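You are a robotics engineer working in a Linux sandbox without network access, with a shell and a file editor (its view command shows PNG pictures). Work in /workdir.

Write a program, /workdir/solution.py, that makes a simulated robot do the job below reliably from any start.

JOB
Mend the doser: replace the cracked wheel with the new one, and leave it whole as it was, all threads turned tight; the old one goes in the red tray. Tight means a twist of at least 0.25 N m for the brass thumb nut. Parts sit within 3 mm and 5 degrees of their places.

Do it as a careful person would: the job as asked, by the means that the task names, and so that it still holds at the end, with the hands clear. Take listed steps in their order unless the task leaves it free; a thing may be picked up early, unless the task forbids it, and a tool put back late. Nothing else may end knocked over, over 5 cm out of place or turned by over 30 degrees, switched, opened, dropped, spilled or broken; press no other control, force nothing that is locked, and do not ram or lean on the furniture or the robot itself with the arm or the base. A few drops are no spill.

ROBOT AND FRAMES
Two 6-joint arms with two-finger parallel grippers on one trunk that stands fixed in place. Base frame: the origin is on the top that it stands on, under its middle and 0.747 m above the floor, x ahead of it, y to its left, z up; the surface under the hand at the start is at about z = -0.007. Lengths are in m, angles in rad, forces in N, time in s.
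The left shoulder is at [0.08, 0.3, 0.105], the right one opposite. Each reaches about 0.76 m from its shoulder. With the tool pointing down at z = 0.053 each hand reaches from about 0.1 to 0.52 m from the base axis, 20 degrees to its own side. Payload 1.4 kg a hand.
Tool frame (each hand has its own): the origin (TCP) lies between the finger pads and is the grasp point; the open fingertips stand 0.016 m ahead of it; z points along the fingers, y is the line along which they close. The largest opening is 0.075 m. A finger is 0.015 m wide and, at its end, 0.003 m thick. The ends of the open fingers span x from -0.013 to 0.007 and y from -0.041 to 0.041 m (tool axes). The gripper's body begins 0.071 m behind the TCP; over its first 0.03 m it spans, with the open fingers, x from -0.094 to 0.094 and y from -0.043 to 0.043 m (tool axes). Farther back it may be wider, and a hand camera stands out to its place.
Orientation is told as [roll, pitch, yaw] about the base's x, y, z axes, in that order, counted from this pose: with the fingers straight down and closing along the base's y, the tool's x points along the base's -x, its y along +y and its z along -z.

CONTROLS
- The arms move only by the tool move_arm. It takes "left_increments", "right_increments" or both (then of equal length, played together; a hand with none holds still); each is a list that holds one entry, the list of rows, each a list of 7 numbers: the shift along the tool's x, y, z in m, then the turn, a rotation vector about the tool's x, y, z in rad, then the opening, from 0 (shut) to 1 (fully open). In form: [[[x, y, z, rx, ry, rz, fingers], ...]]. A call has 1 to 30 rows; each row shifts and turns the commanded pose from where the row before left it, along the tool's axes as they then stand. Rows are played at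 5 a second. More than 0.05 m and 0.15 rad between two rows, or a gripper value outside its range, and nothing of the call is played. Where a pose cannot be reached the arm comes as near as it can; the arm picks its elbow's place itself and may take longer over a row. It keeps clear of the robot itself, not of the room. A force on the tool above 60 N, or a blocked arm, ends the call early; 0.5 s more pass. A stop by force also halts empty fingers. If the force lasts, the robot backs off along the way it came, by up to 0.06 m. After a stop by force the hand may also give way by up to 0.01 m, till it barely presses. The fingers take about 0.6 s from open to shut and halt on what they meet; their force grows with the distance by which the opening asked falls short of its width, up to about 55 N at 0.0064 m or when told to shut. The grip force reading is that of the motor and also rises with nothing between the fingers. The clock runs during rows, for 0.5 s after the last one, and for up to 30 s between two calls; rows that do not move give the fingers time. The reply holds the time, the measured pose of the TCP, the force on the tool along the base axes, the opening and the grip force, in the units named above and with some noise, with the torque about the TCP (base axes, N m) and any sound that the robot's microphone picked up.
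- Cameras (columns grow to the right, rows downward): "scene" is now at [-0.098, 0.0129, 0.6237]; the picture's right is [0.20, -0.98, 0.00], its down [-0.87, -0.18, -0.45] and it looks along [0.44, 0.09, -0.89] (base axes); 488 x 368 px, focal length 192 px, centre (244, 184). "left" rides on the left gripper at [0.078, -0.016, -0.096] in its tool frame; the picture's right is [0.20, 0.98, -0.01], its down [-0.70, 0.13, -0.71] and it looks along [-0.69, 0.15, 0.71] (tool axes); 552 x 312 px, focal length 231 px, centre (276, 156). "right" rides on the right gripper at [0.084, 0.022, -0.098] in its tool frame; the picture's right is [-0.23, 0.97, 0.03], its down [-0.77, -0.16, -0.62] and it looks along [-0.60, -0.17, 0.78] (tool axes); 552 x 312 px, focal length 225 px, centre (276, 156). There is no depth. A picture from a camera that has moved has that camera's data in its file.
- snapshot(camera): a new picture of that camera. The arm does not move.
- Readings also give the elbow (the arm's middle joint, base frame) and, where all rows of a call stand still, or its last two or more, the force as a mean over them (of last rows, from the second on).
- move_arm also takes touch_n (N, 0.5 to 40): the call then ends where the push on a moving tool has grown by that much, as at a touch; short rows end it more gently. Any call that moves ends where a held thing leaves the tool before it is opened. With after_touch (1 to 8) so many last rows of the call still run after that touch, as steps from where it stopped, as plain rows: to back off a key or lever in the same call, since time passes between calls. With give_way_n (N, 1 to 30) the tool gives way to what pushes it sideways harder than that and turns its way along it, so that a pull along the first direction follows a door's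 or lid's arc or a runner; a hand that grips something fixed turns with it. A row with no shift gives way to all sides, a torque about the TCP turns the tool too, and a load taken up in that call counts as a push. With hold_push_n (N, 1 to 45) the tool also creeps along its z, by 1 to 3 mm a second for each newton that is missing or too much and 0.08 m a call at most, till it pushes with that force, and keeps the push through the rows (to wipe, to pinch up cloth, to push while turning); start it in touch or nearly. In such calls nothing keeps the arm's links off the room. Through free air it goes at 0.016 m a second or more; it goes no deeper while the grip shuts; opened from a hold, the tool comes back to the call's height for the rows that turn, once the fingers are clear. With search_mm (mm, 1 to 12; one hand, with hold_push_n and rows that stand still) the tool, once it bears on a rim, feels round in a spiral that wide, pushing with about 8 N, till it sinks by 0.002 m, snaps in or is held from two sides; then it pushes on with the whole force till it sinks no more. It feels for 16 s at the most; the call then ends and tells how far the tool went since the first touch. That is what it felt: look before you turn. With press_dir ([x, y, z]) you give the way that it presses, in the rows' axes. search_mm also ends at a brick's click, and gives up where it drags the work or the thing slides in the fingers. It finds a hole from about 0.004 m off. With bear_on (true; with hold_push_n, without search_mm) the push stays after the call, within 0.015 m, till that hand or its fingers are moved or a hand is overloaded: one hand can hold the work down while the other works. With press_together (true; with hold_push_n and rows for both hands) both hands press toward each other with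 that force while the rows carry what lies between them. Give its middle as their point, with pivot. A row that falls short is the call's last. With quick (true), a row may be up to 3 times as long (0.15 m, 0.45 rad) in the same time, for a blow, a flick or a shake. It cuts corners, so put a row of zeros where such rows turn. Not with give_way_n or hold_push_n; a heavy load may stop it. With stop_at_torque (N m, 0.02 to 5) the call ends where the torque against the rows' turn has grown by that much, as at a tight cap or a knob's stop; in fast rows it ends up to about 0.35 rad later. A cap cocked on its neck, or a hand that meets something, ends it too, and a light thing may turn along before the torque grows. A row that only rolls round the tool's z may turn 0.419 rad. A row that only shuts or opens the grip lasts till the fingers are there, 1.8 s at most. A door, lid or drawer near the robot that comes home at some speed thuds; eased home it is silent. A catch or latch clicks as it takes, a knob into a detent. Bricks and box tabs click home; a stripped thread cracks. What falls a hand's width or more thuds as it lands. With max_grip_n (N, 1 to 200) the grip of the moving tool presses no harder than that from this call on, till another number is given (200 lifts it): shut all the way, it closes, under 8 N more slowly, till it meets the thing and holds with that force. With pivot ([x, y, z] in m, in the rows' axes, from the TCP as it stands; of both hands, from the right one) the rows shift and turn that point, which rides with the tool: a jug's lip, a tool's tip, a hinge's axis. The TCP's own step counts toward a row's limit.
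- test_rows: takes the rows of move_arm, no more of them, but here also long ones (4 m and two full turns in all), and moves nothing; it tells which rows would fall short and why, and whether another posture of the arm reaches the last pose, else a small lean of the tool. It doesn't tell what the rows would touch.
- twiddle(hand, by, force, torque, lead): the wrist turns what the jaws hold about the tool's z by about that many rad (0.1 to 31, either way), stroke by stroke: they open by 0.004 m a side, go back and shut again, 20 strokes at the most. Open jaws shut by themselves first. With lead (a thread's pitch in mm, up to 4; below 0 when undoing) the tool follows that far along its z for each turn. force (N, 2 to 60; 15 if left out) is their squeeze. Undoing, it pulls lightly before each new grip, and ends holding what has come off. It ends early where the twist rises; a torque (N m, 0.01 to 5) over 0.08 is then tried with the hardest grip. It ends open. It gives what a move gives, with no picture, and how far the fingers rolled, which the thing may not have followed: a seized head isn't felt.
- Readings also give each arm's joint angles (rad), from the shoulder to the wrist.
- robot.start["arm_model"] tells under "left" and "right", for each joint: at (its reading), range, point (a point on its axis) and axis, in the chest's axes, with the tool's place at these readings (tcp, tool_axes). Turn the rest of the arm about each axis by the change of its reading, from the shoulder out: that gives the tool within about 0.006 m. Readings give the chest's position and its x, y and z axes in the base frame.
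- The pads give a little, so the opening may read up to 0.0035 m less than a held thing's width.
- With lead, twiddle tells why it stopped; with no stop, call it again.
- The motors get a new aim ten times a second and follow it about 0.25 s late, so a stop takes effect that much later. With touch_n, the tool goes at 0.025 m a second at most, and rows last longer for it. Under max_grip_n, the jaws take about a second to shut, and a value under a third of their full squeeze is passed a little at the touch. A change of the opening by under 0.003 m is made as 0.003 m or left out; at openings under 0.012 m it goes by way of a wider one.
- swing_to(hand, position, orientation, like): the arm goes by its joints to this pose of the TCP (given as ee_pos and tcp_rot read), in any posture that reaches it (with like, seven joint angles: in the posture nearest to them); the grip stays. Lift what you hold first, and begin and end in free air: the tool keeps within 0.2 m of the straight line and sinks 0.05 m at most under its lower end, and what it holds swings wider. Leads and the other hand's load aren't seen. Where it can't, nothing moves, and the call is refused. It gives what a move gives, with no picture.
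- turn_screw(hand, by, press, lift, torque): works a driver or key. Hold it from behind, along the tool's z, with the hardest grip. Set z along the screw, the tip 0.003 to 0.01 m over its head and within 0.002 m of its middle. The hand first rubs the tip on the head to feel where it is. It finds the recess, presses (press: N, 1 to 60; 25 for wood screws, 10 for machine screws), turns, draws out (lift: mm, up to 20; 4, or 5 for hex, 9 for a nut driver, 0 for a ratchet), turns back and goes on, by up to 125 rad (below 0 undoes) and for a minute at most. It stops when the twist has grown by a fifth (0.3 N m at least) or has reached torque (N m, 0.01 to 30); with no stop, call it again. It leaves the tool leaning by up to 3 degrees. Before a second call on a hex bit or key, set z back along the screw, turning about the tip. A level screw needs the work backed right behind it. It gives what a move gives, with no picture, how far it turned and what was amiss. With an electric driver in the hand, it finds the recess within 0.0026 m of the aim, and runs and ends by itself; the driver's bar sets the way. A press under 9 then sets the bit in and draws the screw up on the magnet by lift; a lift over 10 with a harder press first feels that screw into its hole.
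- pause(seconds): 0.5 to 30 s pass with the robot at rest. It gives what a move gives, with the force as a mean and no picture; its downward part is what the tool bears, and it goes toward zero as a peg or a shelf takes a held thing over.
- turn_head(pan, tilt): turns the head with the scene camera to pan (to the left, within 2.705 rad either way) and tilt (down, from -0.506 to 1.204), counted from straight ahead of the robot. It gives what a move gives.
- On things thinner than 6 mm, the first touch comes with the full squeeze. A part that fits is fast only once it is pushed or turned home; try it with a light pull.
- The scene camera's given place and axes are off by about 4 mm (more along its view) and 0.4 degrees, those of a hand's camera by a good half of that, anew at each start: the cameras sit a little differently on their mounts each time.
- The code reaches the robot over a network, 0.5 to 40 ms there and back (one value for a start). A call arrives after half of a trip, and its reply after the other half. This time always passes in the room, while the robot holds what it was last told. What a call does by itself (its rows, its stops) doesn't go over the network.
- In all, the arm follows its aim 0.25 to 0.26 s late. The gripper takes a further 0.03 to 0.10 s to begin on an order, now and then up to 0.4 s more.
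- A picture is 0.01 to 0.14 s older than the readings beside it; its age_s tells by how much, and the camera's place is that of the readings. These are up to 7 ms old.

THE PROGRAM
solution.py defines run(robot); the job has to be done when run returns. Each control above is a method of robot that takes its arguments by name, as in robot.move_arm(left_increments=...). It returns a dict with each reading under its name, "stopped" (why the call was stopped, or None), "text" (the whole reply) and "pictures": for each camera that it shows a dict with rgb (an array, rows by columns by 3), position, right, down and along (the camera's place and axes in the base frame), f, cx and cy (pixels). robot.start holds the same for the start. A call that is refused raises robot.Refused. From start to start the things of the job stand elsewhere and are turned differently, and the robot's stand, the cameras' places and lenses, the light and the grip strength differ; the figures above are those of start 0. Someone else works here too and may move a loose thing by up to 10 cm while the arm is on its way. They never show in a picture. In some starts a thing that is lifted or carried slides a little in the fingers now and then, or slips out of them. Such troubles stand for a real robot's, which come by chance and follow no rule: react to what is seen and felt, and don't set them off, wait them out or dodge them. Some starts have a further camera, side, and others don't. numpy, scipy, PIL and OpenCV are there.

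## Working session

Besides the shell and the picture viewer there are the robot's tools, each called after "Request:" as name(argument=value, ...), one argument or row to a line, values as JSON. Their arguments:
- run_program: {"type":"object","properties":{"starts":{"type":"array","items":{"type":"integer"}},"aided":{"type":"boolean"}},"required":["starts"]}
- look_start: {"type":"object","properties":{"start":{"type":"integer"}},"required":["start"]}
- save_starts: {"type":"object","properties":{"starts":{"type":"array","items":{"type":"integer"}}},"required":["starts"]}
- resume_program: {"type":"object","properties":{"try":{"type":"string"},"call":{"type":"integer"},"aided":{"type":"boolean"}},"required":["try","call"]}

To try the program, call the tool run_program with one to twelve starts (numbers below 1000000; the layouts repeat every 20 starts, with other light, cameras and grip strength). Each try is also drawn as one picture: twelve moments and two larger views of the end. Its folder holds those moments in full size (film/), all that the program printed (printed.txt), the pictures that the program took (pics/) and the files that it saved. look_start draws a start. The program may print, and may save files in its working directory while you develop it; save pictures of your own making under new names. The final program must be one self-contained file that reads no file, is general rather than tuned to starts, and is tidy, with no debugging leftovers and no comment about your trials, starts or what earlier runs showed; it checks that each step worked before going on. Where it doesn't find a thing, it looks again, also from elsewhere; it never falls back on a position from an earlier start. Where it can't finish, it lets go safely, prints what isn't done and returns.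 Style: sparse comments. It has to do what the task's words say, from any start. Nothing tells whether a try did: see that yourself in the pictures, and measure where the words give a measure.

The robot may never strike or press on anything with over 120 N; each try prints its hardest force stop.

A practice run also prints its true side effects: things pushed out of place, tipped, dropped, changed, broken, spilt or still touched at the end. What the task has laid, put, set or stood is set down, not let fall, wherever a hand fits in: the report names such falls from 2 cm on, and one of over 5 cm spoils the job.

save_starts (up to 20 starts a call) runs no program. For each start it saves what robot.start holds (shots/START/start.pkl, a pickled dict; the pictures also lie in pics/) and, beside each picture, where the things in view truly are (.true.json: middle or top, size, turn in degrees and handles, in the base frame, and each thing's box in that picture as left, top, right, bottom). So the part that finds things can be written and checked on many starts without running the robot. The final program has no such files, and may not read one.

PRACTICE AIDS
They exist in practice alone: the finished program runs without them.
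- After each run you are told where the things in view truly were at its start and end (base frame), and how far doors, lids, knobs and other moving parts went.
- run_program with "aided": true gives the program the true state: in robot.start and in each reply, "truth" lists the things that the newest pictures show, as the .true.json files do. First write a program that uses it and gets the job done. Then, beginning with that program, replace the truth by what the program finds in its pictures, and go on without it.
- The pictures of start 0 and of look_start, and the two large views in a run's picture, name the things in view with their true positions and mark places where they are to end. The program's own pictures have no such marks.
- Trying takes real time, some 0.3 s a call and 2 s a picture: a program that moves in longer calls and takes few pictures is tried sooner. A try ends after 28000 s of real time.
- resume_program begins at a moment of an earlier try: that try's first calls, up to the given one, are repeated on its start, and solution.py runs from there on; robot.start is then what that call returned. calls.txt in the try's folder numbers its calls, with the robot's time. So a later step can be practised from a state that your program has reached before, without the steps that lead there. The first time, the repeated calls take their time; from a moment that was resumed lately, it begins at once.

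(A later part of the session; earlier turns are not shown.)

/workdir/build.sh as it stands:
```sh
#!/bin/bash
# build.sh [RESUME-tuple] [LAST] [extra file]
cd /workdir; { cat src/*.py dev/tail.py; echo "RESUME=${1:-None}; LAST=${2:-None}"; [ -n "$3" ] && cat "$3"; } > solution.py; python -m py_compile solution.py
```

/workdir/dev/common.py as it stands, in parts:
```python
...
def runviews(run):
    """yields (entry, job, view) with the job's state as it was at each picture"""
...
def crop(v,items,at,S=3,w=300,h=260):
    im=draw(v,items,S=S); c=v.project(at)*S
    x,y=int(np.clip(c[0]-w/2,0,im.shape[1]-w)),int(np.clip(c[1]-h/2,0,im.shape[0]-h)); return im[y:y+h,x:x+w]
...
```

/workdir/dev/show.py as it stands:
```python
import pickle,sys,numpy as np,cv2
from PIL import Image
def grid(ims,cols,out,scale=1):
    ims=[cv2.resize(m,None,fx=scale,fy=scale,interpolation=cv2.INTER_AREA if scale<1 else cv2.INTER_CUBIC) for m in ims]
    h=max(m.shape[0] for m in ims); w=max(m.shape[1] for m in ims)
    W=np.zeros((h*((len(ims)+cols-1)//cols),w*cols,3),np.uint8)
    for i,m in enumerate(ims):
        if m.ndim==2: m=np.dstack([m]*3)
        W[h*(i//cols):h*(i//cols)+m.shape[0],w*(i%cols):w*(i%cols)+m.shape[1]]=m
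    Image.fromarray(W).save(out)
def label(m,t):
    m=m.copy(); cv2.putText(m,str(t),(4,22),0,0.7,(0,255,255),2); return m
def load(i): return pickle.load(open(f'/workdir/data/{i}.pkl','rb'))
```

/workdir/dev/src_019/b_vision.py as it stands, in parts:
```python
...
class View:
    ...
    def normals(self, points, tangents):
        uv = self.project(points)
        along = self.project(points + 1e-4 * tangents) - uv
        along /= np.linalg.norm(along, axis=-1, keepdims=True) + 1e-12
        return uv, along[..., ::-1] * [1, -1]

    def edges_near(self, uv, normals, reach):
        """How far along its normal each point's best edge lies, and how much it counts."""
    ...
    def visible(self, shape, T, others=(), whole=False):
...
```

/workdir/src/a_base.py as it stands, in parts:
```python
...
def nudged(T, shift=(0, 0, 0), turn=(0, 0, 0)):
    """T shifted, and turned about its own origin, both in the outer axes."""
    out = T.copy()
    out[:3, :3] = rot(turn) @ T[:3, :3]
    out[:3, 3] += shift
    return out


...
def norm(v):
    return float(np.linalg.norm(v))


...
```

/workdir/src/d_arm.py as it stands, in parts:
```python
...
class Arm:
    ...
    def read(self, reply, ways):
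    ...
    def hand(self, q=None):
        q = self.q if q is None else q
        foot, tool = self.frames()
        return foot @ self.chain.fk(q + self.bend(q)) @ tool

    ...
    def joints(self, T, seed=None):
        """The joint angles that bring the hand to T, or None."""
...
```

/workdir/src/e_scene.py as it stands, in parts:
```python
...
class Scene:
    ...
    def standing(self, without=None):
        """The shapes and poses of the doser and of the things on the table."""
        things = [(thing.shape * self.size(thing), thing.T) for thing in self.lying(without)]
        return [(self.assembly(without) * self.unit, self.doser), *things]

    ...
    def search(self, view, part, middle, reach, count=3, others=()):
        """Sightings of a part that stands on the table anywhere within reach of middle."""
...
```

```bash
        """The cost and the hand's pose on the part at T, from where it can be brought to one of the goals."""''','''    def grip(self, T, goals=()):
        """The hand's pose on the part at T from where it can be brought to one of the goals, or None."""''')
sub(p,"self.cost(T, grip, self.part.seated)","self.cost(T, grip)")
sub(p,"self.best_of(goals, grips[k], to_seat)","self.best_of(goals, grips[k])")
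sub(p,"        return best\n","        return best[1]\n")
sub(p,"0), grip, False)","0), grip)")
p='/workdir/dev/tail.py'
sub(p,"(('ground', 'room') if full","(('ground', 'room', 'votes', 'heights', 'tone') if full")
sub(p,"arm=job.arms.index(job.arm),","arm=job.arms.index(job.arm or job.arms[0]),")
sub(p,"('arms', 'arm', 'scene', 'held')","('arms', 'arm', 'scene', 'held', 'troubles')")
s=open(p).read(); s=s[:s.index('def run(robot)')]+'''_run, _Job = run, Job
def run(robot):
    states = {}; t0 = time.time()
    class DevJob(_Job):
        def __init__(s, r): super().__init__(r); DEV['job'] = s; s.k = RESUME[1] if RESUME else 0
        def survey(s):
            if not RESUME: return super().survey()
            restore(s, pickle.load(open('/workdir/runs/%s/states.pkl' % RESUME[0], 'rb'))[RESUME[1]])
            if 'experiment' in globals(): experiment(s); raise SystemError('experiment over')
        def steps(s): return super().steps()[RESUME[1] if RESUME else 0:LAST]
        def attempt(s, step, part):
            states[s.k] = state(s); note('=== step', s.k, step.__name__, part.name); s.k += 1
            super().attempt(step, part)
    globals()['Job'] = DevJob
    try: _run(Spy(robot))
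    except Exception as e:
        note('EXC', traceback.format_exc()); print('CRASH:', repr(e))
    finally:
        print('calls', DEV['calls'], 'pics', DEV['pics'], 'clock', DEV['clock'], 'real %.0f' % (time.time() - t0))
        pickle.dump(states, open('states.pkl', 'wb')); pickle.dump(DEV['views'], open('views.pkl', 'wb'))
'''
open(p,'w').write(s)
E
cat > dev/t9.py <<'E'
# offline dry run of planning and routes
from common import *
ims=[]
for i in map(int,sys.argv[2:]):
    d,arms,views,sc=cached(i); t0=time.time()
    for P in (sc.new,sc.tray):
        t=d['things'][P.name]; P.T=pose([*t['centre'][:2],sc.table],UP*np.radians(t['yaw']))
    sc.map_table([v for v in views if v.tag!='wheel'])
    job=Job.__new__(Job); job.arms=list(arms.values()); job.scene=sc; job.held=None
    main,far=job.nearest_first(); job.arm=main; far.q=job.resting(far); out=[]; trail=[]
    p=sc.doser[:3,3]; main.q=job.lookout(main.bearing(p),np.clip(norm((p-main.chain.base)[:2]),.19,.42),0.165,1.6)
    def go(H,tag=''):
        t1=time.time(); g=main.reach(H); R=job.way_to(g)
        if not R: out.append('NO WAY '+tag)
        else:
            cl=sc.obstacles(main); b=job.body(); z=max(main.hand(q)[2,3] for q in R); c=min(cl(apply(main.hand(q),b)) for q in R)
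            if z>0.18 or c<0.003 or time.time()-t1>2: out.append('(%s z%.2f c%.0f %.0fs)'%(tag,z,c*1e3,time.time()-t1))
        main.q=g
    def desc(H): return 'r%.2f %.1f p%.1f'%(norm((H[:3,3]-main.chain.base)[:2]),main.joints(H)[5],np.pi-slant(H))
    pl=Planner(sc,main,sc.cover).spare_places(tool_pose(sc.cover.handle*sc.unit,0)); sc.cover.T=pl[0] if pl else None
    for words,_,P in job.steps():
        src=sc.seat(P) if P.seated else P.T
        goals=() if words=='take off' else turned(raised(sc.tray.T,0.003),0) if P is sc.old else turned(sc.seat(P),P.period or (0 if P in sc.nuts else 2*np.pi))
        G=Planner(sc,main,P).grip(src,goals)
        if G is None: out.append('NO GRIP '+P.name); P.seated=not P.seated; continue
        main.width=job.opening(P); go(raised(src@G,job.overlap(P)+(0.01 if P.seated else 0.02)),'to '+P.name)
        main.q=main.reach(raised(src@G,P.depth*sc.unit+0.004 if P.seated else 0.015)); was=P.seated; P.seated=False; P.T=None; job.held,job.grip=P,G
        pl=Planner(sc,main,P); Ts=[pl.best_of(goals,G)[1]] if goals else pl.spare_places(G)
        if not Ts: out.append('NO PLACE '+P.name); break
        T=Ts[0]; go(raised(T@G,0.03 if was else P.depth*sc.unit+0.008),'with '+P.name); job.held=None; P.seated=not was; P.T=T if was else None
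        if was: trail.append((P,T))
        if P in(sc.old,sc.new,sc.cover) or np.pi-slant(G)>0.01: out.append('%s %s>%s'%(P.name[:3],desc(src@G),desc(T@G)[:-5]))
    go(main.hand(job.resting(main)),'rest')
    print(i,'%.0fs'%(time.time()-t0),' | '.join(out),flush=True)
    g=sc.ground[80:250]; col=np.array([np.where(v.shows(g)[...,None],v.image[v.pixels(v.project(g))],np.nan) for v in views]); m=np.ascontiguousarray(np.nan_to_num(np.nanmedian(col,0)).astype(np.uint8))
    cv2.drawContours(m,cv2.findContours((sc.heights[80:250]>0).astype(np.uint8),cv2.RETR_LIST,cv2.CHAIN_APPROX_NONE)[0],-1,(255,0,255),1)
    for (P,T),c in zip(trail,[(0,0,0),(255,255,0),(255,160,0),(0,0,255)]):
        ij=((apply(T,P.shape.marks[:,:3]*sc.unit)-g[0,0])[:,:2]/CELL).round().astype(int); m[ij[:,0],ij[:,1]]=c
    ims.append(label(np.ascontiguousarray(m[::-1,::-1]),i))
grid(ims,4,sys.argv[1],1.2)
E
export OMP_NUM_THREADS=1 OPENBLAS_NUM_THREADS=1; cd dev; (python -W ignore t9.py ../pics/a.png 0 1 2 3 4 5 6 7 8 9 > /tmp/a.txt 2>&1 &  python -W ignore t9.py ../pics/b.png 10 11 12 13 14 15 16 17 18 19 > /tmp/b.txt 2>&1; wait); cat /tmp/a.txt /tmp/b.txt
```

```text
0 11s cov r0.37 0.5 p0.2>r0.28 0.1 | cra r0.33 -0.2 p0.0>r0.42 -0.1 | new r0.32 -0.5 p0.0>r0.33 -0.2 | cov r0.28 0.1 p0.2>r0.37 0.5 | (rest z0.20 c13 0s)
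1 14s kno r0.35 0.5 p0.2>r0.30 -0.3 | cov r0.38 -1.7 p0.0>r0.23 -0.2 | cra r0.35 0.6 p0.5>r0.54 0.6 | new r0.31 -0.3 p0.0>r0.35 0.3 | cov r0.23 -0.2 p0.0>r0.38 -1.7 | kno r0.30 -0.3 p0.2>r0.35 0.5 | (rest z0.20 c13 0s)
2 12s cov r0.33 1.8 p0.0>r0.26 0.1 | cra r0.30 -0.6 p0.0>r0.45 -1.1 | new r0.13 -1.0 p0.0>r0.30 -0.9 | cov r0.26 0.1 p0.0>r0.33 1.8 | (rest z0.20 c13 0s)
3 17s (with cover z0.29 c18 2s) | cov r0.19 0.7 p0.0>r0.43 0.1 | cra r0.15 0.5 p0.0>r0.27 0.1 | new r0.30 -0.3 p0.0>r0.15 0.5 | (with cover z0.29 c10 1s) | cov r0.43 0.1 p0.0>r0.19 0.7 | (rest z0.20 c10 0s)
4 13s kno r0.28 -0.2 p0.2>r0.32 0.1 | cov r0.31 1.7 p0.0>r0.22 0.2 | cra r0.28 -0.4 p0.0>r0.43 0.2 | new r0.21 0.3 p0.0>r0.28 -0.4 | cov r0.22 0.2 p0.0>r0.31 1.7 | kno r0.32 0.1 p0.2>r0.28 -0.2 | (rest z0.20 c13 0s)
5 15s cov r0.23 -1.0 p0.0>r0.20 0.3 | cra r0.25 -1.5 p0.3>r0.54 1.9 | new r0.34 0.2 p0.0>r0.25 -1.2 | cov r0.20 0.3 p0.0>r0.23 -1.0 | (rest z0.20 c13 0s)
6 11s kno r0.36 -0.4 p0.2>r0.27 -0.1 | cov r0.40 0.7 p0.3>r0.28 0.1 | cra r0.36 -0.4 p0.3>r0.49 0.1 | new r0.41 -1.0 p0.2>r0.36 -0.6 | cov r0.28 0.1 p0.3>r0.40 0.7 | kno r0.27 -0.1 p0.2>r0.36 -0.4 | (rest z0.20 c13 0s)
7 10s cov r0.32 1.7 p0.0>r0.26 0.1 | cra r0.28 -0.3 p0.0>r0.42 0.0 | new r0.23 0.0 p0.0>r0.28 -0.3 | cov r0.26 0.1 p0.0>r0.32 1.7 | (rest z0.20 c14 0s)
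8 13s kno r0.32 -0.5 p0.2>r0.26 -0.1 | cov r0.35 -0.7 p0.0>r0.29 -0.1 | cra r0.32 -0.7 p0.0>r0.50 1.8 | new r0.35 0.1 p0.0>r0.32 -0.3 | cov r0.29 -0.1 p0.0>r0.35 -0.7 | kno r0.26 -0.1 p0.2>r0.32 -0.5 | (rest z0.20 c13 0s)
9 13s cov r0.37 -1.9 p0.0>r0.23 -0.2 | cra r0.34 -1.9 p0.3>r0.55 -2.0 | new r0.30 0.3 p0.0>r0.34 0.4 | cov r0.23 -0.2 p0.0>r0.37 -1.9 | (rest z0.20 c14 0s)
10 13s cov r0.37 0.0 p0.2>r0.31 -0.1 | cra r0.33 0.4 p0.3>r0.50 0.1 | (with new wheel z0.15 c-5 0s) | new r0.14 0.7 p0.0>r0.33 0.3 | cov r0.31 -0.1 p0.2>r0.37 0.0 | (with left thumb nut z0.15 c11 2s) | (rest z0.20 c14 0s)
11 12s cov r0.38 -1.9 p0.2>r0.24 0.0 | cra r0.34 -1.8 p0.2>r0.52 -2.0 | new r0.24 0.3 p0.2>r0.34 0.4 | cov r0.24 0.0 p0.2>r0.38 -1.9 | (rest z0.20 c11 0s)
12 14s kno r0.35 -0.5 p0.2>r0.27 -0.1 | cov r0.39 1.7 p0.2>r0.23 0.0 | cra r0.35 1.9 p0.3>r0.51 1.8 | new r0.42 -1.1 p0.0>r0.35 -0.7 | cov r0.23 0.0 p0.2>r0.39 1.7 | kno r0.27 -0.1 p0.2>r0.35 -0.5 | (rest z0.20 c13 0s)
13 12s kno r0.30 -0.3 p0.2>r0.23 -0.1 | cov r0.34 -0.0 p0.2>r0.31 0.1 | cra r0.30 -0.3 p0.3>r0.47 0.1 | new r0.35 0.0 p0.2>r0.30 -0.3 | cov r0.31 0.1 p0.2>r0.34 -0.0 | kno r0.23 -0.1 p0.2>r0.30 -0.3 | (rest z0.20 c13 0s)
14 11s kno r0.29 -0.2 p0.2>r0.24 -0.0 | cov r0.34 0.3 p0.2>r0.31 -0.0 | cra r0.29 -0.5 p0.2>r0.41 0.0 | new r0.37 0.3 p0.0>r0.29 -0.4 | cov r0.31 -0.0 p0.2>r0.34 0.3 | kno r0.24 -0.0 p0.2>r0.29 -0.2 | (rest z0.20 c13 0s)
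15 11s kno r0.31 -0.1 p0.2>r0.25 0.1 | cov r0.35 -0.1 p0.2>r0.29 -0.1 | cra r0.31 -0.1 p0.2>r0.42 -0.1 | new r0.35 0.0 p0.0>r0.31 -0.4 | cov r0.29 -0.1 p0.2>r0.35 -0.1 | kno r0.25 0.1 p0.2>r0.31 -0.1 | (rest z0.20 c13 0s)
16 12s kno r0.30 -0.3 p0.2>r0.29 0.2 | cov r0.34 1.7 p0.0>r0.25 0.1 | cra r0.30 -0.5 p0.0>r0.45 -1.3 | new r0.28 0.2 p0.0>r0.30 -0.5 | cov r0.25 0.1 p0.0>r0.34 1.7 | kno r0.29 0.2 p0.2>r0.30 -0.3 | (rest z0.20 c13 0s)
17 14s cov r0.34 -0.2 p0.2>r0.31 -0.1 | cra r0.30 -1.8 p0.2>r0.52 -2.0 | new r0.34 0.3 p0.0>r0.30 0.3 | cov r0.31 -0.1 p0.2>r0.34 -0.2 | (rest z0.20 c10 0s)
18 14s cov r0.35 -1.9 p0.0>r0.30 -0.2 | cra r0.31 0.7 p0.2>r0.51 -1.9 | new r0.26 0.3 p0.0>r0.31 0.3 | cov r0.30 0.1 p0.2>r0.35 -1.6 | (rest z0.20 c14 0s)
19 16s kno r0.34 0.5 p0.2>r0.27 0.0 | cov r0.38 -0.1 p0.2>r0.29 -0.5 | cra r0.34 0.2 p0.5>r0.54 0.2 | new r0.31 0.1 p0.2>r0.34 -0.0 | cov r0.29 0.0 p0.2>r0.38 0.4 | kno r0.27 0.0 p0.2>r0.34 0.5 | (rest z0.20 c13 0s)
```

View /workdir/pics/a.png

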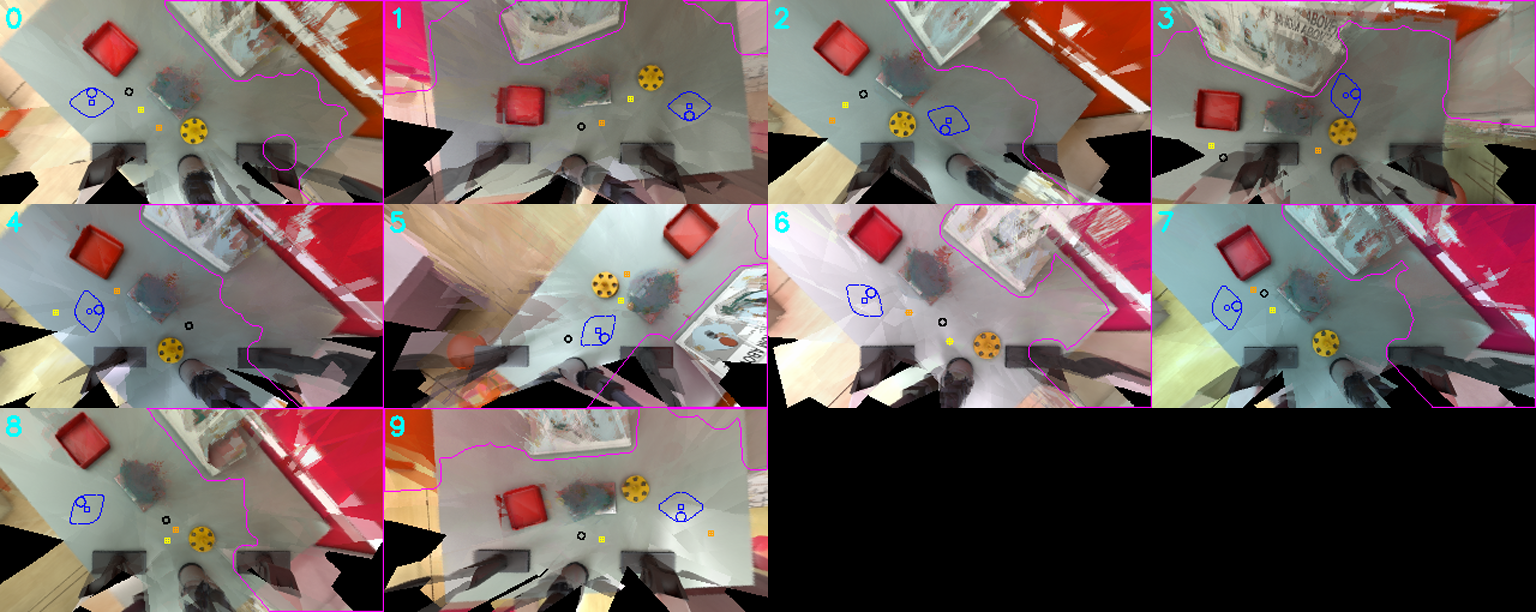

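```bash
cd /workdir && cat > dev/ed.py <<'E'
def sub(path, old, new, count=1):
    path=path if path.startswith('/') else '/workdir/src/'+path
    s=open(path).read(); assert old in s, (path, old); open(path,'w').write(s.replace(old,new,count))
def block(path, start, end, new):
    path=path if path.startswith('/') else '/workdir/src/'+path
    s=open(path).read(); a=s.index(start); b=s.index(end,a+1) if end else len(s); open(path,'w').write(s[:a]+new+s[b:])
E
cd dev && python - <<'E'
from ed import *
block('f_plan.py','    def crossings','    def is_clear','''    def drawn_in(q, out):
        T = arm.hand(q)
        spoke = (T[:3, 3] - arm.chain.base) * [1, 1, 0]
        return arm.joints(nudged(T, spoke * min(out / norm(spoke) - 1, 0)), q)

    def crossings(a, b):
        yield [a, b]
        for out in (0.28, 0.22, 0.17):
            knots = [drawn_in(a + share * (b - a), out) for share in (0.2, 0.8)]
            if all(q is not None for q in knots):
                yield [a, *knots, b]

''')
E
export OMP_NUM_THREADS=1 OPENBLAS_NUM_THREADS=1; python -W ignore t9.py ../pics/a.png 3 10; cd ..; ./build.sh
```

```text
3 20s (to right thumb nut z0.15 c9 2s) | cov r0.19 0.7 p0.0>r0.43 0.1 | cra r0.15 0.5 p0.0>r0.27 0.1 | new r0.30 -0.3 p0.0>r0.15 0.5 | cov r0.43 0.1 p0.0>r0.19 0.7 | (rest z0.20 c10 0s)
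10 11s cov r0.37 0.0 p0.2>r0.31 -0.1 | cra r0.33 0.4 p0.3>r0.50 0.1 | (with new wheel z0.15 c-5 0s) | new r0.14 0.7 p0.0>r0.33 0.3 | cov r0.31 -0.1 p0.2>r0.37 0.0 | (rest z0.20 c14 0s)
```

Request:
run_program(
  starts=[20,21,22,23,25,26,27,30],
  aided=true,
)

```text
start 20: the program ran to its end; ended at 720 s after 535 calls; force stops 0; side effects: none; picture: runs/021_start20/film.png
truly, at the start (base frame, m): red tray top [0.477, 0.322, -0.003], turned -132.0 degrees; red tray middle [0.477, 0.322, 0.006], turned -132.0 degrees; leaflet middle [0.599, -0.124, 0.13], turned -137.0 degrees
truly, at the end (base frame, m): new wheel middle [0.304, 0.076, 0.065], turned 46.0 degrees; doser cover middle [0.304, 0.075, 0.088], turned -134.0 degrees; brass thumb nut middle [0.357, 0.131, 0.074], turned -75.0 degrees; brass thumb nut middle [0.25, 0.021, 0.074], turned -112.0 degrees; black doser knob middle [0.304, 0.076, 0.095], turned -151.0 degrees; cracked wheel middle [0.478, 0.323, 0.013], turned -81.0 degrees; red tray top [0.477, 0.322, -0.003], turned -132.0 degrees; red tray middle [0.477, 0.322, 0.006], turned -132.0 degrees; leaflet middle [0.599, -0.124, 0.13], turned -137.0 degrees
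Trouble: the left arm was stopped: stopped in row 7 (left hand): the held thing left the tool; the commanded pose is now the measured one.
The doser is mended.
calls 535 pics 78 clock 719.7 real 815

start 21: the program ran to its end; ended at 801 s after 600 calls; force stops 0; side effects: none; picture: runs/021_start21/film.png
truly, at the start (base frame, m): new wheel middle [0.37, -0.314, 0.01], turned 57.0 degrees; doser cover middle [0.313, -0.056, 0.086], turned -84.0 degrees; black doser knob middle [0.313, -0.056, 0.092], turned -84.0 degrees; cracked wheel middle [0.313, -0.056, 0.064], turned -84.0 degrees; red tray top [0.255, 0.205, -0.002], turned -92.0 degrees; red tray middle [0.255, 0.205, 0.007], turned -92.0 degrees; leaflet middle [0.609, 0.066, 0.134], turned -69.0 degrees
truly, at the end (base frame, m): new wheel middle [0.313, -0.056, 0.064], turned 96.0 degrees; doser cover middle [0.314, -0.056, 0.086], turned -83.0 degrees; black doser knob middle [0.313, -0.056, 0.092], turned -83.0 degrees; cracked wheel middle [0.257, 0.207, 0.014], turned -63.0 degrees; red tray top [0.255, 0.205, -0.002], turned -92.0 degrees; red tray middle [0.255, 0.205, 0.007], turned -92.0 degrees
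The doser is mended.
calls 600 pics 69 clock 800.5 real 905

start 22: the program ran to its end; ended at 156 s after 102 calls; force stops 0; side effects: none; picture: runs/021_start22/film.png
truly, at the start (base frame, m): new wheel middle [0.177, 0.238, 0.012], turned -133.0 degrees; doser cover middle [0.348, 0.234, 0.091], turned -129.0 degrees; brass thumb nut middle [0.396, 0.293, 0.076], turned -129.0 degrees; brass thumb nut middle [0.299, 0.175, 0.076], turned -129.0 degrees; black doser knob middle [0.347, 0.234, 0.097], turned -129.0 degrees; cracked wheel middle [0.347, 0.234, 0.068], turned -129.0 degrees; red tray top [0.482, 0.469, 0.0], turned -133.0 degrees; red tray middle [0.482, 0.469, 0.008], turned -133.0 degrees; leaflet middle [0.651, 0.121, 0.135], turned -146.0 degrees
truly, at the end (base frame, m): new wheel middle [0.177, 0.238, 0.012], turned -133.0 degrees; doser cover middle [0.348, 0.234, 0.091], turned -129.0 degrees; brass thumb nut middle [0.396, 0.293, 0.076], turned -129.0 degrees; brass thumb nut middle [0.299, 0.175, 0.076], turned -129.0 degrees; black doser knob middle [0.347, 0.234, 0.098], turned -127.0 degrees; cracked wheel middle [0.347, 0.234, 0.068], turned -129.0 degrees; red tray top [0.482, 0.469, 0.0], turned -133.0 degrees; red tray middle [0.482, 0.469, 0.008], turned -133.0 degrees
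Trouble: the knob does not come off.
Trouble: the knob does not come off.
Trouble: the knob does not come off.
Trouble: the knob does not come off.
Trouble: the knob does not come off.
Stopped: five tries with the knob came to nothing.
Not done: take off the knob; take off the left thumb nut; take off the right thumb nut; take off the cover; put in the red tray the cracked wheel; put on the new wheel; put on the cover; screw tight the left thumb nut; screw tight the right thumb nut; put on the knob.
calls 102 pics 27 clock 156.0 real 253

start 23: the program ran to its end; ended at 644 s after 437 calls; force stops 0; side effects: none; picture: runs/021_start23/film.png
truly, at the start (base frame, m): new wheel middle [0.148, 0.011, 0.008], turned 130.0 degrees; doser cover middle [0.199, 0.229, 0.087], turned -97.0 degrees; cracked wheel middle [0.198, 0.229, 0.064], turned -97.0 degrees; red tray top [0.232, 0.502, -0.005], turned -96.0 degrees; leaflet middle [0.481, 0.301, 0.131], turned -111.0 degrees; red tray middle [0.232, 0.502, 0.003], turned -96.0 degrees; sealed noodle cup middle [0.471, -0.622, 0.301], turned -95.0 degrees
truly, at the end (base frame, m): new wheel middle [0.198, 0.229, 0.064], turned -157.0 degrees; doser cover middle [0.323, -0.014, 0.018], turned 169.0 degrees; brass thumb nut middle [0.08, 0.092, -0.001], turned 107.0 degrees; cracked wheel middle [0.238, 0.507, 0.012], turned -46.0 degrees; red tray top [0.232, 0.502, -0.005], turned -96.0 degrees; red tray middle [0.232, 0.502, 0.003], turned -96.0 degrees; leaflet middle [0.481, 0.301, 0.131], turned -111.0 degrees; sealed noodle cup middle [0.471, -0.622, 0.301], turned -95.0 degrees; sealed noodle cup middle [0.451, -0.788, 0.301], turned -95.0 degrees
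Trouble: the cover is not in sight.
Trouble: the cover is not in sight.
Trouble: the cover is not in sight.
Trouble: the cover is not in sight.
Trouble: the cover is not in sight.
Stopped: five tries with the cover came to nothing.
Not done: put on the cover; screw tight the left thumb nut; screw tight the right thumb nut; put on the knob.
calls 437 pics 101 clock 644.2 real 713

start 25: the program ran to its end; ended at 731 s after 558 calls; force stops 0; side effects: none; picture: runs/021_start25/film.png
truly, at the start (base frame, m): new wheel middle [0.353, -0.131, 0.014], turned 57.0 degrees; doser cover middle [0.31, -0.322, 0.091], turned 142.0 degrees; brass thumb nut middle [0.37, -0.369, 0.077], turned 142.0 degrees; brass thumb nut middle [0.251, -0.275, 0.077], turned 142.0 degrees; black doser knob middle [0.31, -0.322, 0.097], turned 142.0 degrees; cracked wheel middle [0.31, -0.322, 0.069], turned 142.0 degrees; red tray middle [0.569, -0.465, 0.01], turned 137.0 degrees; leaflet middle [0.209, -0.623, 0.127], turned 137.0 degrees
truly, at the end (base frame, m): new wheel middle [0.31, -0.322, 0.069], turned 81.0 degrees; doser cover middle [0.309, -0.322, 0.091], turned 142.0 degrees; brass thumb nut middle [0.37, -0.369, 0.077], turned -166.0 degrees; brass thumb nut middle [0.251, -0.275, 0.077], turned 156.0 degrees; black doser knob middle [0.31, -0.322, 0.097], turned 141.0 degrees; cracked wheel middle [0.57, -0.465, 0.018], turned -94.0 degrees; red tray top [0.569, -0.465, 0.002], turned 137.0 degrees; leaflet middle [0.209, -0.623, 0.127], turned 137.0 degrees; red tray middle [0.569, -0.465, 0.01], turned 137.0 degrees
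The doser is mended.
calls 558 pics 63 clock 730.5 real 905

start 26: the program ran to its end; ended at 670 s after 482 calls; force stops 0; side effects: none; picture: runs/021_start26/film.png
truly, at the start (base frame, m): doser cover middle [0.378, 0.149, 0.091], turned -136.0 degrees; brass thumb nut middle [0.434, 0.205, 0.076], turned -136.0 degrees; black doser knob middle [0.378, 0.15, 0.097], turned -136.0 degrees; cracked wheel middle [0.378, 0.15, 0.067], turned -136.0 degrees; red tray top [0.545, 0.34, -0.002], turned -130.0 degrees; red tray middle [0.545, 0.34, 0.006], turned -130.0 degrees; leaflet middle [0.528, -0.153, 0.127], turned -129.0 degrees
truly, at the end (base frame, m): new wheel middle [0.378, 0.15, 0.067], turned 104.0 degrees; doser cover middle [0.379, 0.149, 0.091], turned -136.0 degrees; brass thumb nut middle [0.434, 0.205, 0.076], turned -60.0 degrees; brass thumb nut middle [0.322, 0.095, 0.076], turned -74.0 degrees; black doser knob middle [0.378, 0.15, 0.097], turned -136.0 degrees; cracked wheel middle [0.546, 0.339, 0.014], turned -100.0 degrees; red tray top [0.545, 0.34, -0.002], turned -130.0 degrees; leaflet middle [0.528, -0.153, 0.127], turned -129.0 degrees; red tray middle [0.545, 0.34, 0.006], turned -130.0 degrees
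The doser is mended.
calls 482 pics 60 clock 670.3 real 743

start 27: the program ran to its end; ended at 773 s after 588 calls; force stops 0; side effects: none; picture: runs/021_start27/film.png
truly, at the start (base frame, m): new wheel middle [0.118, 0.074, 0.01], turned -137.0 degrees; doser cover middle [0.308, 0.166, 0.09], turned -137.0 degrees; brass thumb nut middle [0.364, 0.219, 0.075], turned -137.0 degrees; brass thumb nut middle [0.25, 0.113, 0.075], turned -137.0 degrees; black doser knob middle [0.307, 0.166, 0.096], turned -137.0 degrees; cracked wheel middle [0.307, 0.166, 0.066], turned -137.0 degrees; red tray top [0.474, 0.396, -0.002], turned -147.0 degrees; red tray middle [0.474, 0.396, 0.006], turned -147.0 degrees; leaflet middle [0.597, 0.036, 0.118], turned -134.0 degrees
truly, at the end (base frame, m): new wheel middle [0.307, 0.166, 0.066], turned -137.0 degrees; doser cover middle [0.308, 0.166, 0.09], turned -137.0 degrees; brass thumb nut middle [0.364, 0.219, 0.075], turned -139.0 degrees; brass thumb nut middle [0.25, 0.113, 0.075], turned -144.0 degrees; black doser knob middle [0.307, 0.166, 0.097], turned -136.0 degrees; cracked wheel middle [0.476, 0.397, 0.014], turned -78.0 degrees; red tray top [0.474, 0.396, -0.002], turned -147.0 degrees; red tray middle [0.474, 0.396, 0.006], turned -147.0 degrees
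The doser is mended.
calls 588 pics 72 clock 773.0 real 874

start 30: the program ran to its end; ended at 924 s after 861 calls; force stops 0; side effects: none; picture: runs/021_start30/film.png
truly, at the start (base frame, m): doser cover middle [0.314, -0.095, 0.091], turned -88.0 degrees; cracked wheel middle [0.314, -0.095, 0.067], turned -88.0 degrees; red tray top [0.268, 0.157, -0.004], turned -96.0 degrees; red tray middle [0.268, 0.157, 0.004], turned -96.0 degrees; leaflet middle [0.651, -0.033, 0.122], turned -84.0 degrees
truly, at the end (base frame, m): brass thumb nut middle [0.181, -0.566, 0.0], turned -132.0 degrees; red tray top [0.268, 0.157, -0.004], turned -96.0 degrees
Trouble: the left thumb nut does not go on.
Trouble: the left thumb nut does not go on.
Trouble: the left thumb nut does not go on.
Trouble: the left thumb nut does not go on.
Trouble: the left thumb nut does not go on.
Stopped: five tries with the left thumb nut came to nothing.
Not done: screw tight the left thumb nut; screw tight the right thumb nut; put on the knob.
calls 861 pics 174 clock 924.2 real 1089
```

```bash
cd /workdir && cat > dev/lg.sh <<'E'
#!/bin/bash
# lg.sh run from to [pattern-to-drop]
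awk -v a=$2 -v b=$3 '/^  \[[0-9]+ /{n=substr($1,2)+0; if(n>=a&&n<=b) print}' /workdir/runs/$1/log.txt | grep -Ev "${4:-settle}" | sed -E 's/Traceback.*(Failed|Refused|Error)/\1/; s/^ +//; s/ [0-9]+s\]/]/' | cut -c1-${W:-150}
E
chmod +x dev/lg.sh; echo 22; dev/lg.sh 021_start22 31 42; echo 20; n=$(grep -n TROUBLE runs/021_start20/log.txt | head -1 | cut -d: -f1); sed -n "$((n-5)),$((n+16))p" runs/021_start20/log.txt | cut -c1-130; echo 23; grep "=== step" runs/021_start23/log.txt | tail -1;  echo 30; grep "=== step" runs/021_start30/log.txt | tail -1
```

```text
22
[31] doser 0.57/428/0.6 [ 0.1 -0.5 0.2 -1. 0.1 -1.9]
[31] spot red tray 0.65/59/3.4 0.69/97/2.2 0.43/62/2.0 0.70/86/1.6 0.27/94/2.5 0.55/43/3.5 0.48/46/1.6 0.71/85/1.7
[31] spot new wheel 0.75/211/1.0 0.80/143/1.5 0.00/163/0.0 0.00/160/0.1 0.03/206/1.1 0.70/212/1.1 0.26/170/1.3 0.22/204/0.8 0.71/165/2.2
[31] === step 0 take_off knob
[33] doser 0.70/528/0.9 [ 0.6 -0.2 -0.3 -2.7 -1. 2.3]
[37] closed 29.8 [ 0.2 -0.2 0.5 0.4 -1.1 1.9]
[38] TEXT ['heard: pop']
[38] lift [ -0.6 0.2 -18.7 5.5 24.1 -5.6]
[39] lift [ -0.4 0.1 -17.7 9.2 38.8 -6.7]
[40] lift [ -0.3 0.4 -16.7 12.7 51.4 -10. ]
[40] TROUBLE Failed: the knob does not come off
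20
  [270 372s] settle [-1.1 -0.2 0. -5. -0.5 2.1]
  [271 373s] settle [ 0.5 1. -0.2 5.2 -2. 0.6]
  [272 375s] closed 37.7 [-0.6 -1. 0.1 -5.2 2.4 -1.1]
  [274 376s] held 0.64/151/0.9 0.64/151/0.5 0.64/151/0.9 [-0.4 0.3 0.2 0.5 -4.5 -8.3]
  [275 379s] TEXT ['stopped in row 7 (left hand): the held thing left the tool; the commanded pose is now the measured one']
  [275 379s] TROUBLE Traceback (most recent call last): File "solution.py", line 1499, in attempt return step(part) File "solution
  [278 383s] off seat 0.73/198/1.0 0.44/156/1.6 [-0.1 -0. -4.4 -8.2 -1.9 -0.2]
  [280 386s] off seat 0.64/212/0.7 0.44/160/1.5 [-0.1 0. -3.5 14.6 8.1 6.4]
  [282 389s] spot red tray 0.73/95/1.3 0.32/77/1.1
  [284 392s] spot cracked wheel 0.84/182/3.9 0.19/203/0.7 0.13/200/1.3
  [286 395s] spot cover 0.38/130/3.5
  [288 397s] spot cover 0.31/163/1.4
  [290 401s] spot cover 0.58/229/2.1 0.20/144/1.2 0.20/209/1.5
  [292 404s] spot cover 0.66/211/1.5 0.37/79/2.8 0.35/61/0.7
  [294 408s] spot left thumb nut 0.87/64/0.3 0.26/64/0.7 0.14/65/1.4
  [296 410s] spot right thumb nut 0.90/64/0.3 0.83/64/0.3 0.29/64/1.2
  [298 413s] spot knob 0.80/84/0.8 0.28/55/1.4 0.18/80/1.5
  [300 416s] lying 0.73/171/0.8 [ 1.1 1.3 0.3 2.2 -1.4 0.8]
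  [301 418s] settle [-0. 0.1 -0.5 0.7 2.5 1.1]
  [302 419s] closed 38.1 [ 0.5 -0. 0.8 -0.5 -3.8 -0.4]
  [304 421s] held 0.66/147/0.7 0.65/148/0.4 0.66/147/0.7 [ 0.3 0.2 0.1 3.7 -5.4 1.5]
  [306 424s] held 0.65/147/0.5 0.65/147/0.4 0.65/147/0.5 [ 0.4 -0.2 -0. -1.7 -4.3 0.7]
23
  [304 432s] === step 6 put_on cover
30
  [341 473s] === step 7 screw_on left thumb nut
```

```bash
cd /workdir && echo 23; dev/lg.sh 021_start23 304 332 | cut -c1-90; echo 30; dev/lg.sh 021_start30 341 385 'settle|doser'; for r in runs/021*; do echo $r; grep -hE "\] (lift|TEXT .*(pop|snap)|pushed|off seat|in tray|not seen)" $r/log.txt | sed -E 's/^ +\[[0-9]+ [0-9]+s\] //' | grep -Ev 'TEXT .*pop|^lift' | cut -c1-100; done
```

```text
23
[304] off seat 0.80/232/0.7 0.86/179/0.4 [-0.1 0. 0.1 4.7 -6.3 0.1]
[304] === step 6 put_on cover
[306] lying 0.46/171/0.7 [-0.3 0.8 0.7 -2.6 0.3 7.2]
[306] spot cover 0.46/171/1.7
[308] spot cover 0.46/272/1.7 0.38/19/0.1 0.21/74/0.7
[310] spot cover 0.41/68/1.2 0.16/267/1.3 0.07/158/1.8
[312] spot cover 0.29/223/1.4 0.29/248/3.4 0.21/243/2.6
[314] spot cover 0.51/273/1.8 0.34/30/1.5 0.22/208/2.4
[316] spot cover 0.46/185/1.5 0.31/270/1.5 0.10/160/0.7
[318] spot cover 0.60/202/2.0 0.23/191/1.9 0.17/252/2.6
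[320] spot cover 0.42/185/1.6 0.07/135/1.0 0.08/150/0.3
[322] spot cover 0.45/170/1.2 0.22/209/1.8 0.07/142/1.4
[324] spot cover 0.47/235/1.3 0.29/275/1.9 0.19/133/0.6
[326] spot cover 0.67/13/0.6 0.26/284/2.1 0.25/166/1.8
[328] spot cover 0.29/28/0.2 0.21/262/2.3
[328] TROUBLE Failed: the cover is not in sight
[331] spot red tray 0.71/98/1.7
30
[341] off seat 0.69/325/0.9 0.77/181/0.3 [ 0.1 0. 0.1 -1.4 1.2 -2.7]
[341] === step 7 screw_on left thumb nut
[343] lying 0.91/63/0.4 [-1.8 0.1 -0.1 0.6 0.1 -1.6]
[348] closed 24.8 [-0.3 1.2 -0.6 2.8 1.2 0.3]
[350] held 0.88/32/0.5 0.91/32/0.4 0.88/32/0.5 [-0.3 0.4 -0.1 5.9 5.5 0. ]
[352] held 0.92/32/0.3 0.93/32/0.2 0.92/32/0.3 [ 0.4 -0.2 -0.1 -2.1 -3.6 -0. ]
[352] over [ 0.7 -0.2 -5.3 -5.6 -12.2 -0.8]
[357] held 0.87/32/0.4 0.88/32/0.3 0.87/32/0.4 [ 0.4 -0.2 -0.1 -2.1 -3.8 -0. ]
[357] over [-0. 0.6 1.3 2.6 0.9 -3.9]
[361] held 0.86/32/0.3 0.87/32/0.3 0.86/32/0.3 [ 0.4 -0.2 -0.1 -1.7 -3.1 0. ]
[361] over [ 0.2 0. 0.6 0.8 -0.9 -2.9]
[362] lower [-0. -0.5 7.3 0.1 -1.8 -5. ] F[1.8 0.9 1.4] T[-2. 6. 0.] w24.8
[363] lower [ 0.6 -0.6 2.6 -0.1 -6. -1.4] F[1.1 1.6 5.9] T[-12. 3. -1.] w24.8
[364] lower [ 0.6 -0.6 2.6 0.8 -6.4 -1.3] F[2.4 4.2 7.9] T[-5. 12. -2.] w24.8
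[366] held 0.89/32/0.4 0.90/32/0.2 0.89/32/0.4 [ 0.4 -0.3 -0.1 -1.9 -3.8 0. ]
[366] over [ 0.1 0.1 -3.1 3.1 1.1 -1.8]
[371] held 0.89/32/0.4 0.91/32/0.3 0.89/32/0.4 [ 0.4 -0.2 -0.1 -3.1 -5.9 0. ]
[371] over [-0. -0.6 0.2 1.1 2. -0.3]
[376] held 0.87/32/0.4 0.87/32/0.2 0.87/32/0.4 [ 0.4 -0.3 -0.1 -1.5 -2.8 0. ]
[376] over [ 0.7 0.9 2.2 5.1 -5.8 -0.9]
[380] held 0.90/32/0.4 0.91/32/0.3 0.90/32/0.4 [ 0.4 -0.3 -0.1 -2. -4. 0. ]
[380] over [-0.2 -0.2 -0.7 1.2 -0.1 1.2]
[381] lower [-0.1 -0.3 9.7 -0.4 -0.4 2.4] F[ 1.5 1.5 -0.1] T[-3. 0. 1.] w24.8
[382] lower [ 0.3 -0.4 2.5 0.4 -3.5 -2.6] F[-0.7 -0.2 2.7] T[13. 3. 6.] w24.8
[383] lower [ 0.2 -0.2 2.6 4.2 -6.3 -2.6] F[1.7 3.7 6.5] T[-24. 25. -9.] w24.8
[385] held 0.91/32/0.5 0.92/32/0.2 0.91/32/0.5 [ 0.5 -0.3 -0.1 -2.3 -4.8 0. ]
[385] over [-1.5 -0.5 -1.8 7.7 -1.5 -0.9]
runs/021_start20
in tray [ 0.3 0. 0. 0. 0. -697.2]
off seat 0.81/262/1.2 0.86/181/0.6 [-0.2 0.1 0.1 -3.7 -4.8 -0.1]
off seat 0.73/198/1.0 0.44/156/1.6 [-0.1 -0. -4.4 -8.2 -1.9 -0.2]
off seat 0.64/212/0.7 0.44/160/1.5 [-0.1 0. -3.5 14.6 8.1 6.4]
off seat 0.75/292/0.8 0.78/165/0.6 [ 0. -0.2 -0. 1.1 -1. 1.5]
off seat 0.84/219/0.6 0.84/63/0.1 [-0. -0. 0.2 0.9 0.9 0. ]
off seat 0.72/380/0.9 0.84/63/0.5 [ 0. -0. -0.1 -4.5 8.5 0. ]
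pushed [ 0.9 -1. -1.3 -10.2 -9.9 -4. ] F[ 3.9 -4.9 11.9] T[14. 5. -8.] w29.2
pushed [ 1. -1.2 -1.7 -23. -24. -1.6] F[ 2.7 -2.8 14.1] T[17. 21. -6.] w29.2
pushed [ 1.1 -1.2 -2.1 -26.3 -27.7 -3.1] F[ 4.1 -3.7 18.7] T[13. 17. -3.] w29.2
pushed [ 0.5 -1.2 -2.8 -37.8 -40.2 -4. ] F[ 1.8 -1.7 20.1] T[15. 26. 1.] w29.2
pushed [ 0.6 -1.4 -3.6 -42.5 -45.4 -3.5] F[ 0.1 0.3 22.2] T[ 19. 11. -12.] w29.2
off seat 0.66/544/1.6 0.77/80/0.5 [ 0.2 0.1 0.3 1.6 -0.1 0. ]
runs/021_start21
in tray [ 2.1 2.2 0. 0. 0. -1050.3]
off seat 0.76/285/0.6 0.85/177/0.5 [ 0.2 0. 0.2 4.4 -2. -0.7]
off seat 0.70/364/1.0 0.74/191/0.3 [ 0. -0.1 0. 2. 1.5 1.6]
off seat 0.66/325/1.1 0.79/63/0.1 [ 0. -0. 0.1 0.5 -0. 0. ]
off seat 0.70/384/0.9 0.86/59/0.7 [ -0.1 0.1 -0.5 -11.3 0.3 -0. ]
pushed [ 0. 1. -1.7 12.4 -10.6 0.3] F[ 3.5 1.6 10.6] T[-4. 4. -3.] w28.7
pushed [ -0. 0.7 -2.3 18.4 -18.3 5.9] F[ 1.8 1.6 13.6] T[ -7. 2. -10.] w28.7
pushed [ -0.1 0.6 -2.9 24.2 -24.4 3. ] F[ 4.2 2. 18. ] T[-47. 57. 11.] w28.7
TEXT ['heard: snap']
pushed [ 0.1 0.5 -3.5 31. -33.2 3.9] F[ 2. 1.3 19.6] T[-101. 47. 0.] w28.7
off seat 0.68/620/0.8 0.78/80/0.6 [ 0.2 0.1 -0.3 3.3 5.2 0. ]
runs/021_start22
runs/021_start23
in tray [ 2.4 4.1 0. 0. 0. -701. ]
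off seat 0.80/232/0.7 0.86/179/0.4 [-0.1 0. 0.1 4.7 -6.3 0.1]
runs/021_start25
in tray [ 0.8 0.6 0. 0. 0. -2441.7]
off seat 0.71/237/0.5 0.81/179/0.6 [ -0. -0.1 -0.2 3.5 -6.2 -10.5]
off seat 0.64/489/1.3 0.65/230/0.3 [-0.1 -0.1 0.2 -1.7 -0.3 0.8]
off seat 0.70/379/1.1 0.83/63/0.3 [ 0.1 -0. -0. -2.7 4.8 0. ]
off seat 0.66/511/1.3 0.83/63/0.5 [ 0. -0. 0.3 -3.3 8.5 -0. ]
TEXT ['heard: snap']
pushed [ 0.8 -0.2 -2.6 0.5 -4.6 0. ] F[ 4.8 2.4 13.3] T[ 3. 25. -1.] w28.6
off seat 0.70/511/1.3 0.68/74/0.3 [ 0.1 -0.1 0.1 -2.8 -2.4 -0. ]
runs/021_start26
in tray [-0. -0.6 0. 0. 0. -1.2]
off seat 0.73/230/1.1 0.88/186/0.7 [-0.2 -0.1 0.1 -3.3 -3.9 -1.3]
off seat 0.57/441/1.4 0.64/207/1.1 [ 0.3 -0.3 0.2 -2.4 -2.2 -0.3]
off seat 0.73/253/0.5 0.74/63/0.3 [ 0. -0.1 0.4 2.6 -1.7 -0. ]
off seat 0.73/357/0.5 0.81/63/0.3 [ 0. -0. 0. -5. 1.4 -0. ]
pushed [ 0.5 -0.6 -1.5 -7.6 -14.7 -3.2] F[-0.6 -0.4 8. ] T[ 3. -8. 9.] w30.5
pushed [ 0.3 -0.6 -2.4 -12.3 -23. 0.2] F[ 3. -0.6 12.6] T[-5. 3. -5.] w30.5
TEXT ['heard: snap']
pushed [ 0.4 -0.7 -3. -15.6 -30.1 -0.4] F[ 6.3 -0.9 18.3] T[-12. 93. 4.] w30.5
off seat 0.73/513/1.1 0.77/78/0.6 [ 0.1 -0.1 -0.6 3.1 5.4 -0. ]
runs/021_start27
in tray [ 1.3 0.5 0. 0. 0. -349.1]
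off seat 0.73/251/0.7 0.85/175/0.5 [-0.1 0. 0.2 -4.9 -4. -0.2]
off seat 0.63/492/1.2 0.68/252/0.5 [ 0.1 -0.2 0.2 -1.8 -0.7 -1.4]
off seat 0.77/208/0.8 0.83/63/0.3 [-0. -0.1 0.1 3.6 -2.8 -0. ]
off seat 0.73/389/1.0 0.81/63/0.5 [ 0. 0. -0.1 -8.7 5.1 0. ]
pushed [ 0.8 -0.6 -1.6 -9.3 -17.2 3.1] F[ 2.1 -2. 13.3] T[13. -2. 6.] w29.9
pushed [ 0.5 -0.9 -2. -13.8 -25.6 1.9] F[ 3.8 -2.5 18.1] T[ 8. 15. 3.] w29.9
pushed [ 0.2 -0.9 -2.6 -18.6 -33.9 1.5] F[ 2.8 -2.8 21.1] T[15. 17. 3.] w29.9
pushed [ -0.7 -0.2 -3.9 -21.6 -38.1 1.5] F[ 1.5 -2.3 25.7] T[16. 20. -2.] w29.9
pushed [ -1.2 -0.2 -5. -24.5 -40.8 1.5] F[ 0.9 -1.1 28.3] T[22. 21. -3.] w29.9
off seat 0.66/542/1.4 0.74/80/1.0 [-0. -0.4 0.6 5.1 -3.3 -0. ]
runs/021_start30
in tray [ 1.3 2.1 0. 0. 0. -724.7]
off seat 0.82/283/0.6 0.90/179/0.6 [-0.1 0.1 -0.1 0.7 -6.5 12.6]
off seat 0.69/325/0.9 0.77/181/0.3 [ 0.1 0. 0.1 -1.4 1.2 -2.7]
```

```bash
cd /workdir && export OMP_NUM_THREADS=1 OPENBLAS_NUM_THREADS=1 && cat > dev/sm.py <<'E'
# per-step summary of a run's log
import sys,re,glob
for run in [r for a in sys.argv[1:] for r in sorted(glob.glob('/workdir/runs/'+a))]:
    L=open(run+'/log.txt').read().split('=== step'); out=[]
    for s in L[1:]:
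        n=lambda k:len(re.findall(r'\] '+k,s)); k=int(s.split()[0])
        if k in(1,2): out.append('un%d'%n('pulled'))
        if k in(7,8):
            low=re.findall(r'lower \[\s*\S+ \S+ (\S+)',s); tw=re.findall(r'twist (\S+)',s)
            out.append('sc%d(low %s over%d tw %s)'%(n('turned'),low[-1] if low else '-',n('over'),' '.join('%.0f'%(float(t)/10) for t in tw)))
        if k in(5,6,9): out.append('over%d/low%d'%(n('over'),n('lower')))
    print(run[14:],' '.join(out))
E
python dev/sm.py '021*' '019*'; grep -E "TEXT|lift" runs/021_start22/log.txt | cut -c1-90 | tail -12
cat > /tmp/v.py <<'E'
from common import *
ims=[]
for run,calls in (('021_start23',(306,308,314,318)),('021_start20',(290,300))):
  for e,job,v in runviews(run):
    if e['call'] in calls:
        sc=job.scene; P=sc.cover; f=sc.search(v,P,P.T[:3,3],0.3,3,sc.standing(P))[0]
        pts,tg=v.visible(P.shape*sc.unit,f.T,sc.standing(P)); off,found=v.edges_near(*v.normals(pts,tg),2); ok=found*np.exp(-(off/0.8)**2)>0.4
        ims.append(label(crop(v,[(pts[ok],(0,255,0)),(pts[~ok],(255,0,255))],f.T[:3,3],3,520,420),'%.2f'%f.support))
grid(ims,3,'/workdir/pics/a.png')
E
cd dev && PYTHONPATH=. python -W ignore /tmp/v.py
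```

```text
021_start20 un10 un10 over4/low6 over3/low3 sc10(low 0.5 over3 tw 15 29 42 50 57) sc10(low 0.2 over7 tw 23 16 30 37 37 47 53) over2/low2
021_start21 un12 un12 over3/low6 over2/low3 sc12(low 0.7 over3 tw 33 31 35 50 56) sc12(low 1.7 over12 tw 24 36 33 33 41 41 46 57) over3/low2
021_start22 
021_start23 un12 un12 over3/low6 over0/low0
021_start25 un10 un10 over3/low6 over2/low3 sc10(low 1.3 over7 tw 39 41 39 37 19 18 25 44 55) sc11(low 0.9 over3 tw 26 35 41 46 48 38 35 25 20 34 44 50 41 36 28 14 29 30 33 45 46 45 40 40 29 23 22 36 47 46) over2/low2
021_start26 un10 un10 over4/low7 over3/low4 sc10(low 0.1 over2 tw 24 35 37 51 57) sc10(low -0.1 over2 tw 25 35 47 47 54) over3/low3
021_start27 un12 un12 over5/low6 over4/low4 sc12(low 1.8 over10 tw 34 43 41 36 24 16 32 51 56) sc12(low 1.3 over4 tw 24 32 36 61) over2/low2
021_start30 un13 un13 over3/low7 over3/low4 sc0(low 7.1 over110 tw )
019_start0 un10 un10 over2/low6 over2/low3 sc10(low 0.7 over2 tw 24 26 32 42 45 56) sc10(low -0.4 over3 tw 33 71 58) over2/low2
019_start1 un12 un12
019_start2 un11 un11 over3/low6 over4/low4 sc11(low 0.4 over2 tw 38 49 52) sc11(low 0.1 over6 tw 40 56 65) over4/low3
019_start3 un12 un12
019_start5 un10 un10 over3/low7 over2/low3 sc10(low 1.4 over2 tw 35 43 41 39 32 20 31 45 45) sc1(low 12.5 over5 tw )
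019_start6 un10 un10 over4/low6 over3/low3 sc10(low 0.6 over2 tw 37 47 55) sc10(low 0.5 over3 tw 26 38 51 59) over5/low2
019_start7 un12 un12 over2/low7 over4/low3 sc12(low 1.9 over4 tw 39 41 54 54) sc1(low 13.4 over4 tw )
019_start8 un11 un11 over2/low5 over2/low3 sc11(low -0.1 over4 tw 8 6 1 8 3 6 8 6 8 6 8 5 36 52 50) sc0(low - over0 tw )
  [66 100s] lift [ -0.9 0.4 -18.7 8.6 29.7 -1.9]
  [67 102s] lift [ -1.1 0.5 -17.4 13.5 47.4 -2.4]
  [68 104s] lift [ -1.2 0.5 -16.4 16.6 58.6 -2.6]
  [68 104s] TROUBLE Traceback (most recent call last): File "solution.py", line 1499, in a
  [81 124s] lift [ -1.3 0.8 -18. 8.7 21.3 -0.4]
  [82 126s] lift [ -1.4 0.7 -17.1 9.8 33.2 -1.3]
  [83 127s] lift [ -1.4 1. -15.4 16.6 57.9 -2.5]
  [83 127s] TROUBLE Traceback (most recent call last): File "solution.py", line 1499, in a
  [97 148s] lift [ -0.5 0.3 -18.8 6. 24.2 -8.2]
  [98 149s] lift [ -0.3 1. -18.1 7.8 40.7 -14.5]
  [99 151s] lift [ -0.7 0.1 -17.1 11.8 51.4 -15.7]
  [99 151s] TROUBLE Traceback (most recent call last): File "solution.py", line 1499, in aTraceback (most recent call last):
  File "/tmp/v.py", line 1, in <module>
    from common import *
  File "/workdir/dev/common.py", line 3, in <module>
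    from show import *
  File "/workdir/dev/show.py", line 1, in <module>
    import pickle,sys,numpy as np,cv2
ModuleNotFoundError: No module named 'cv2'
```

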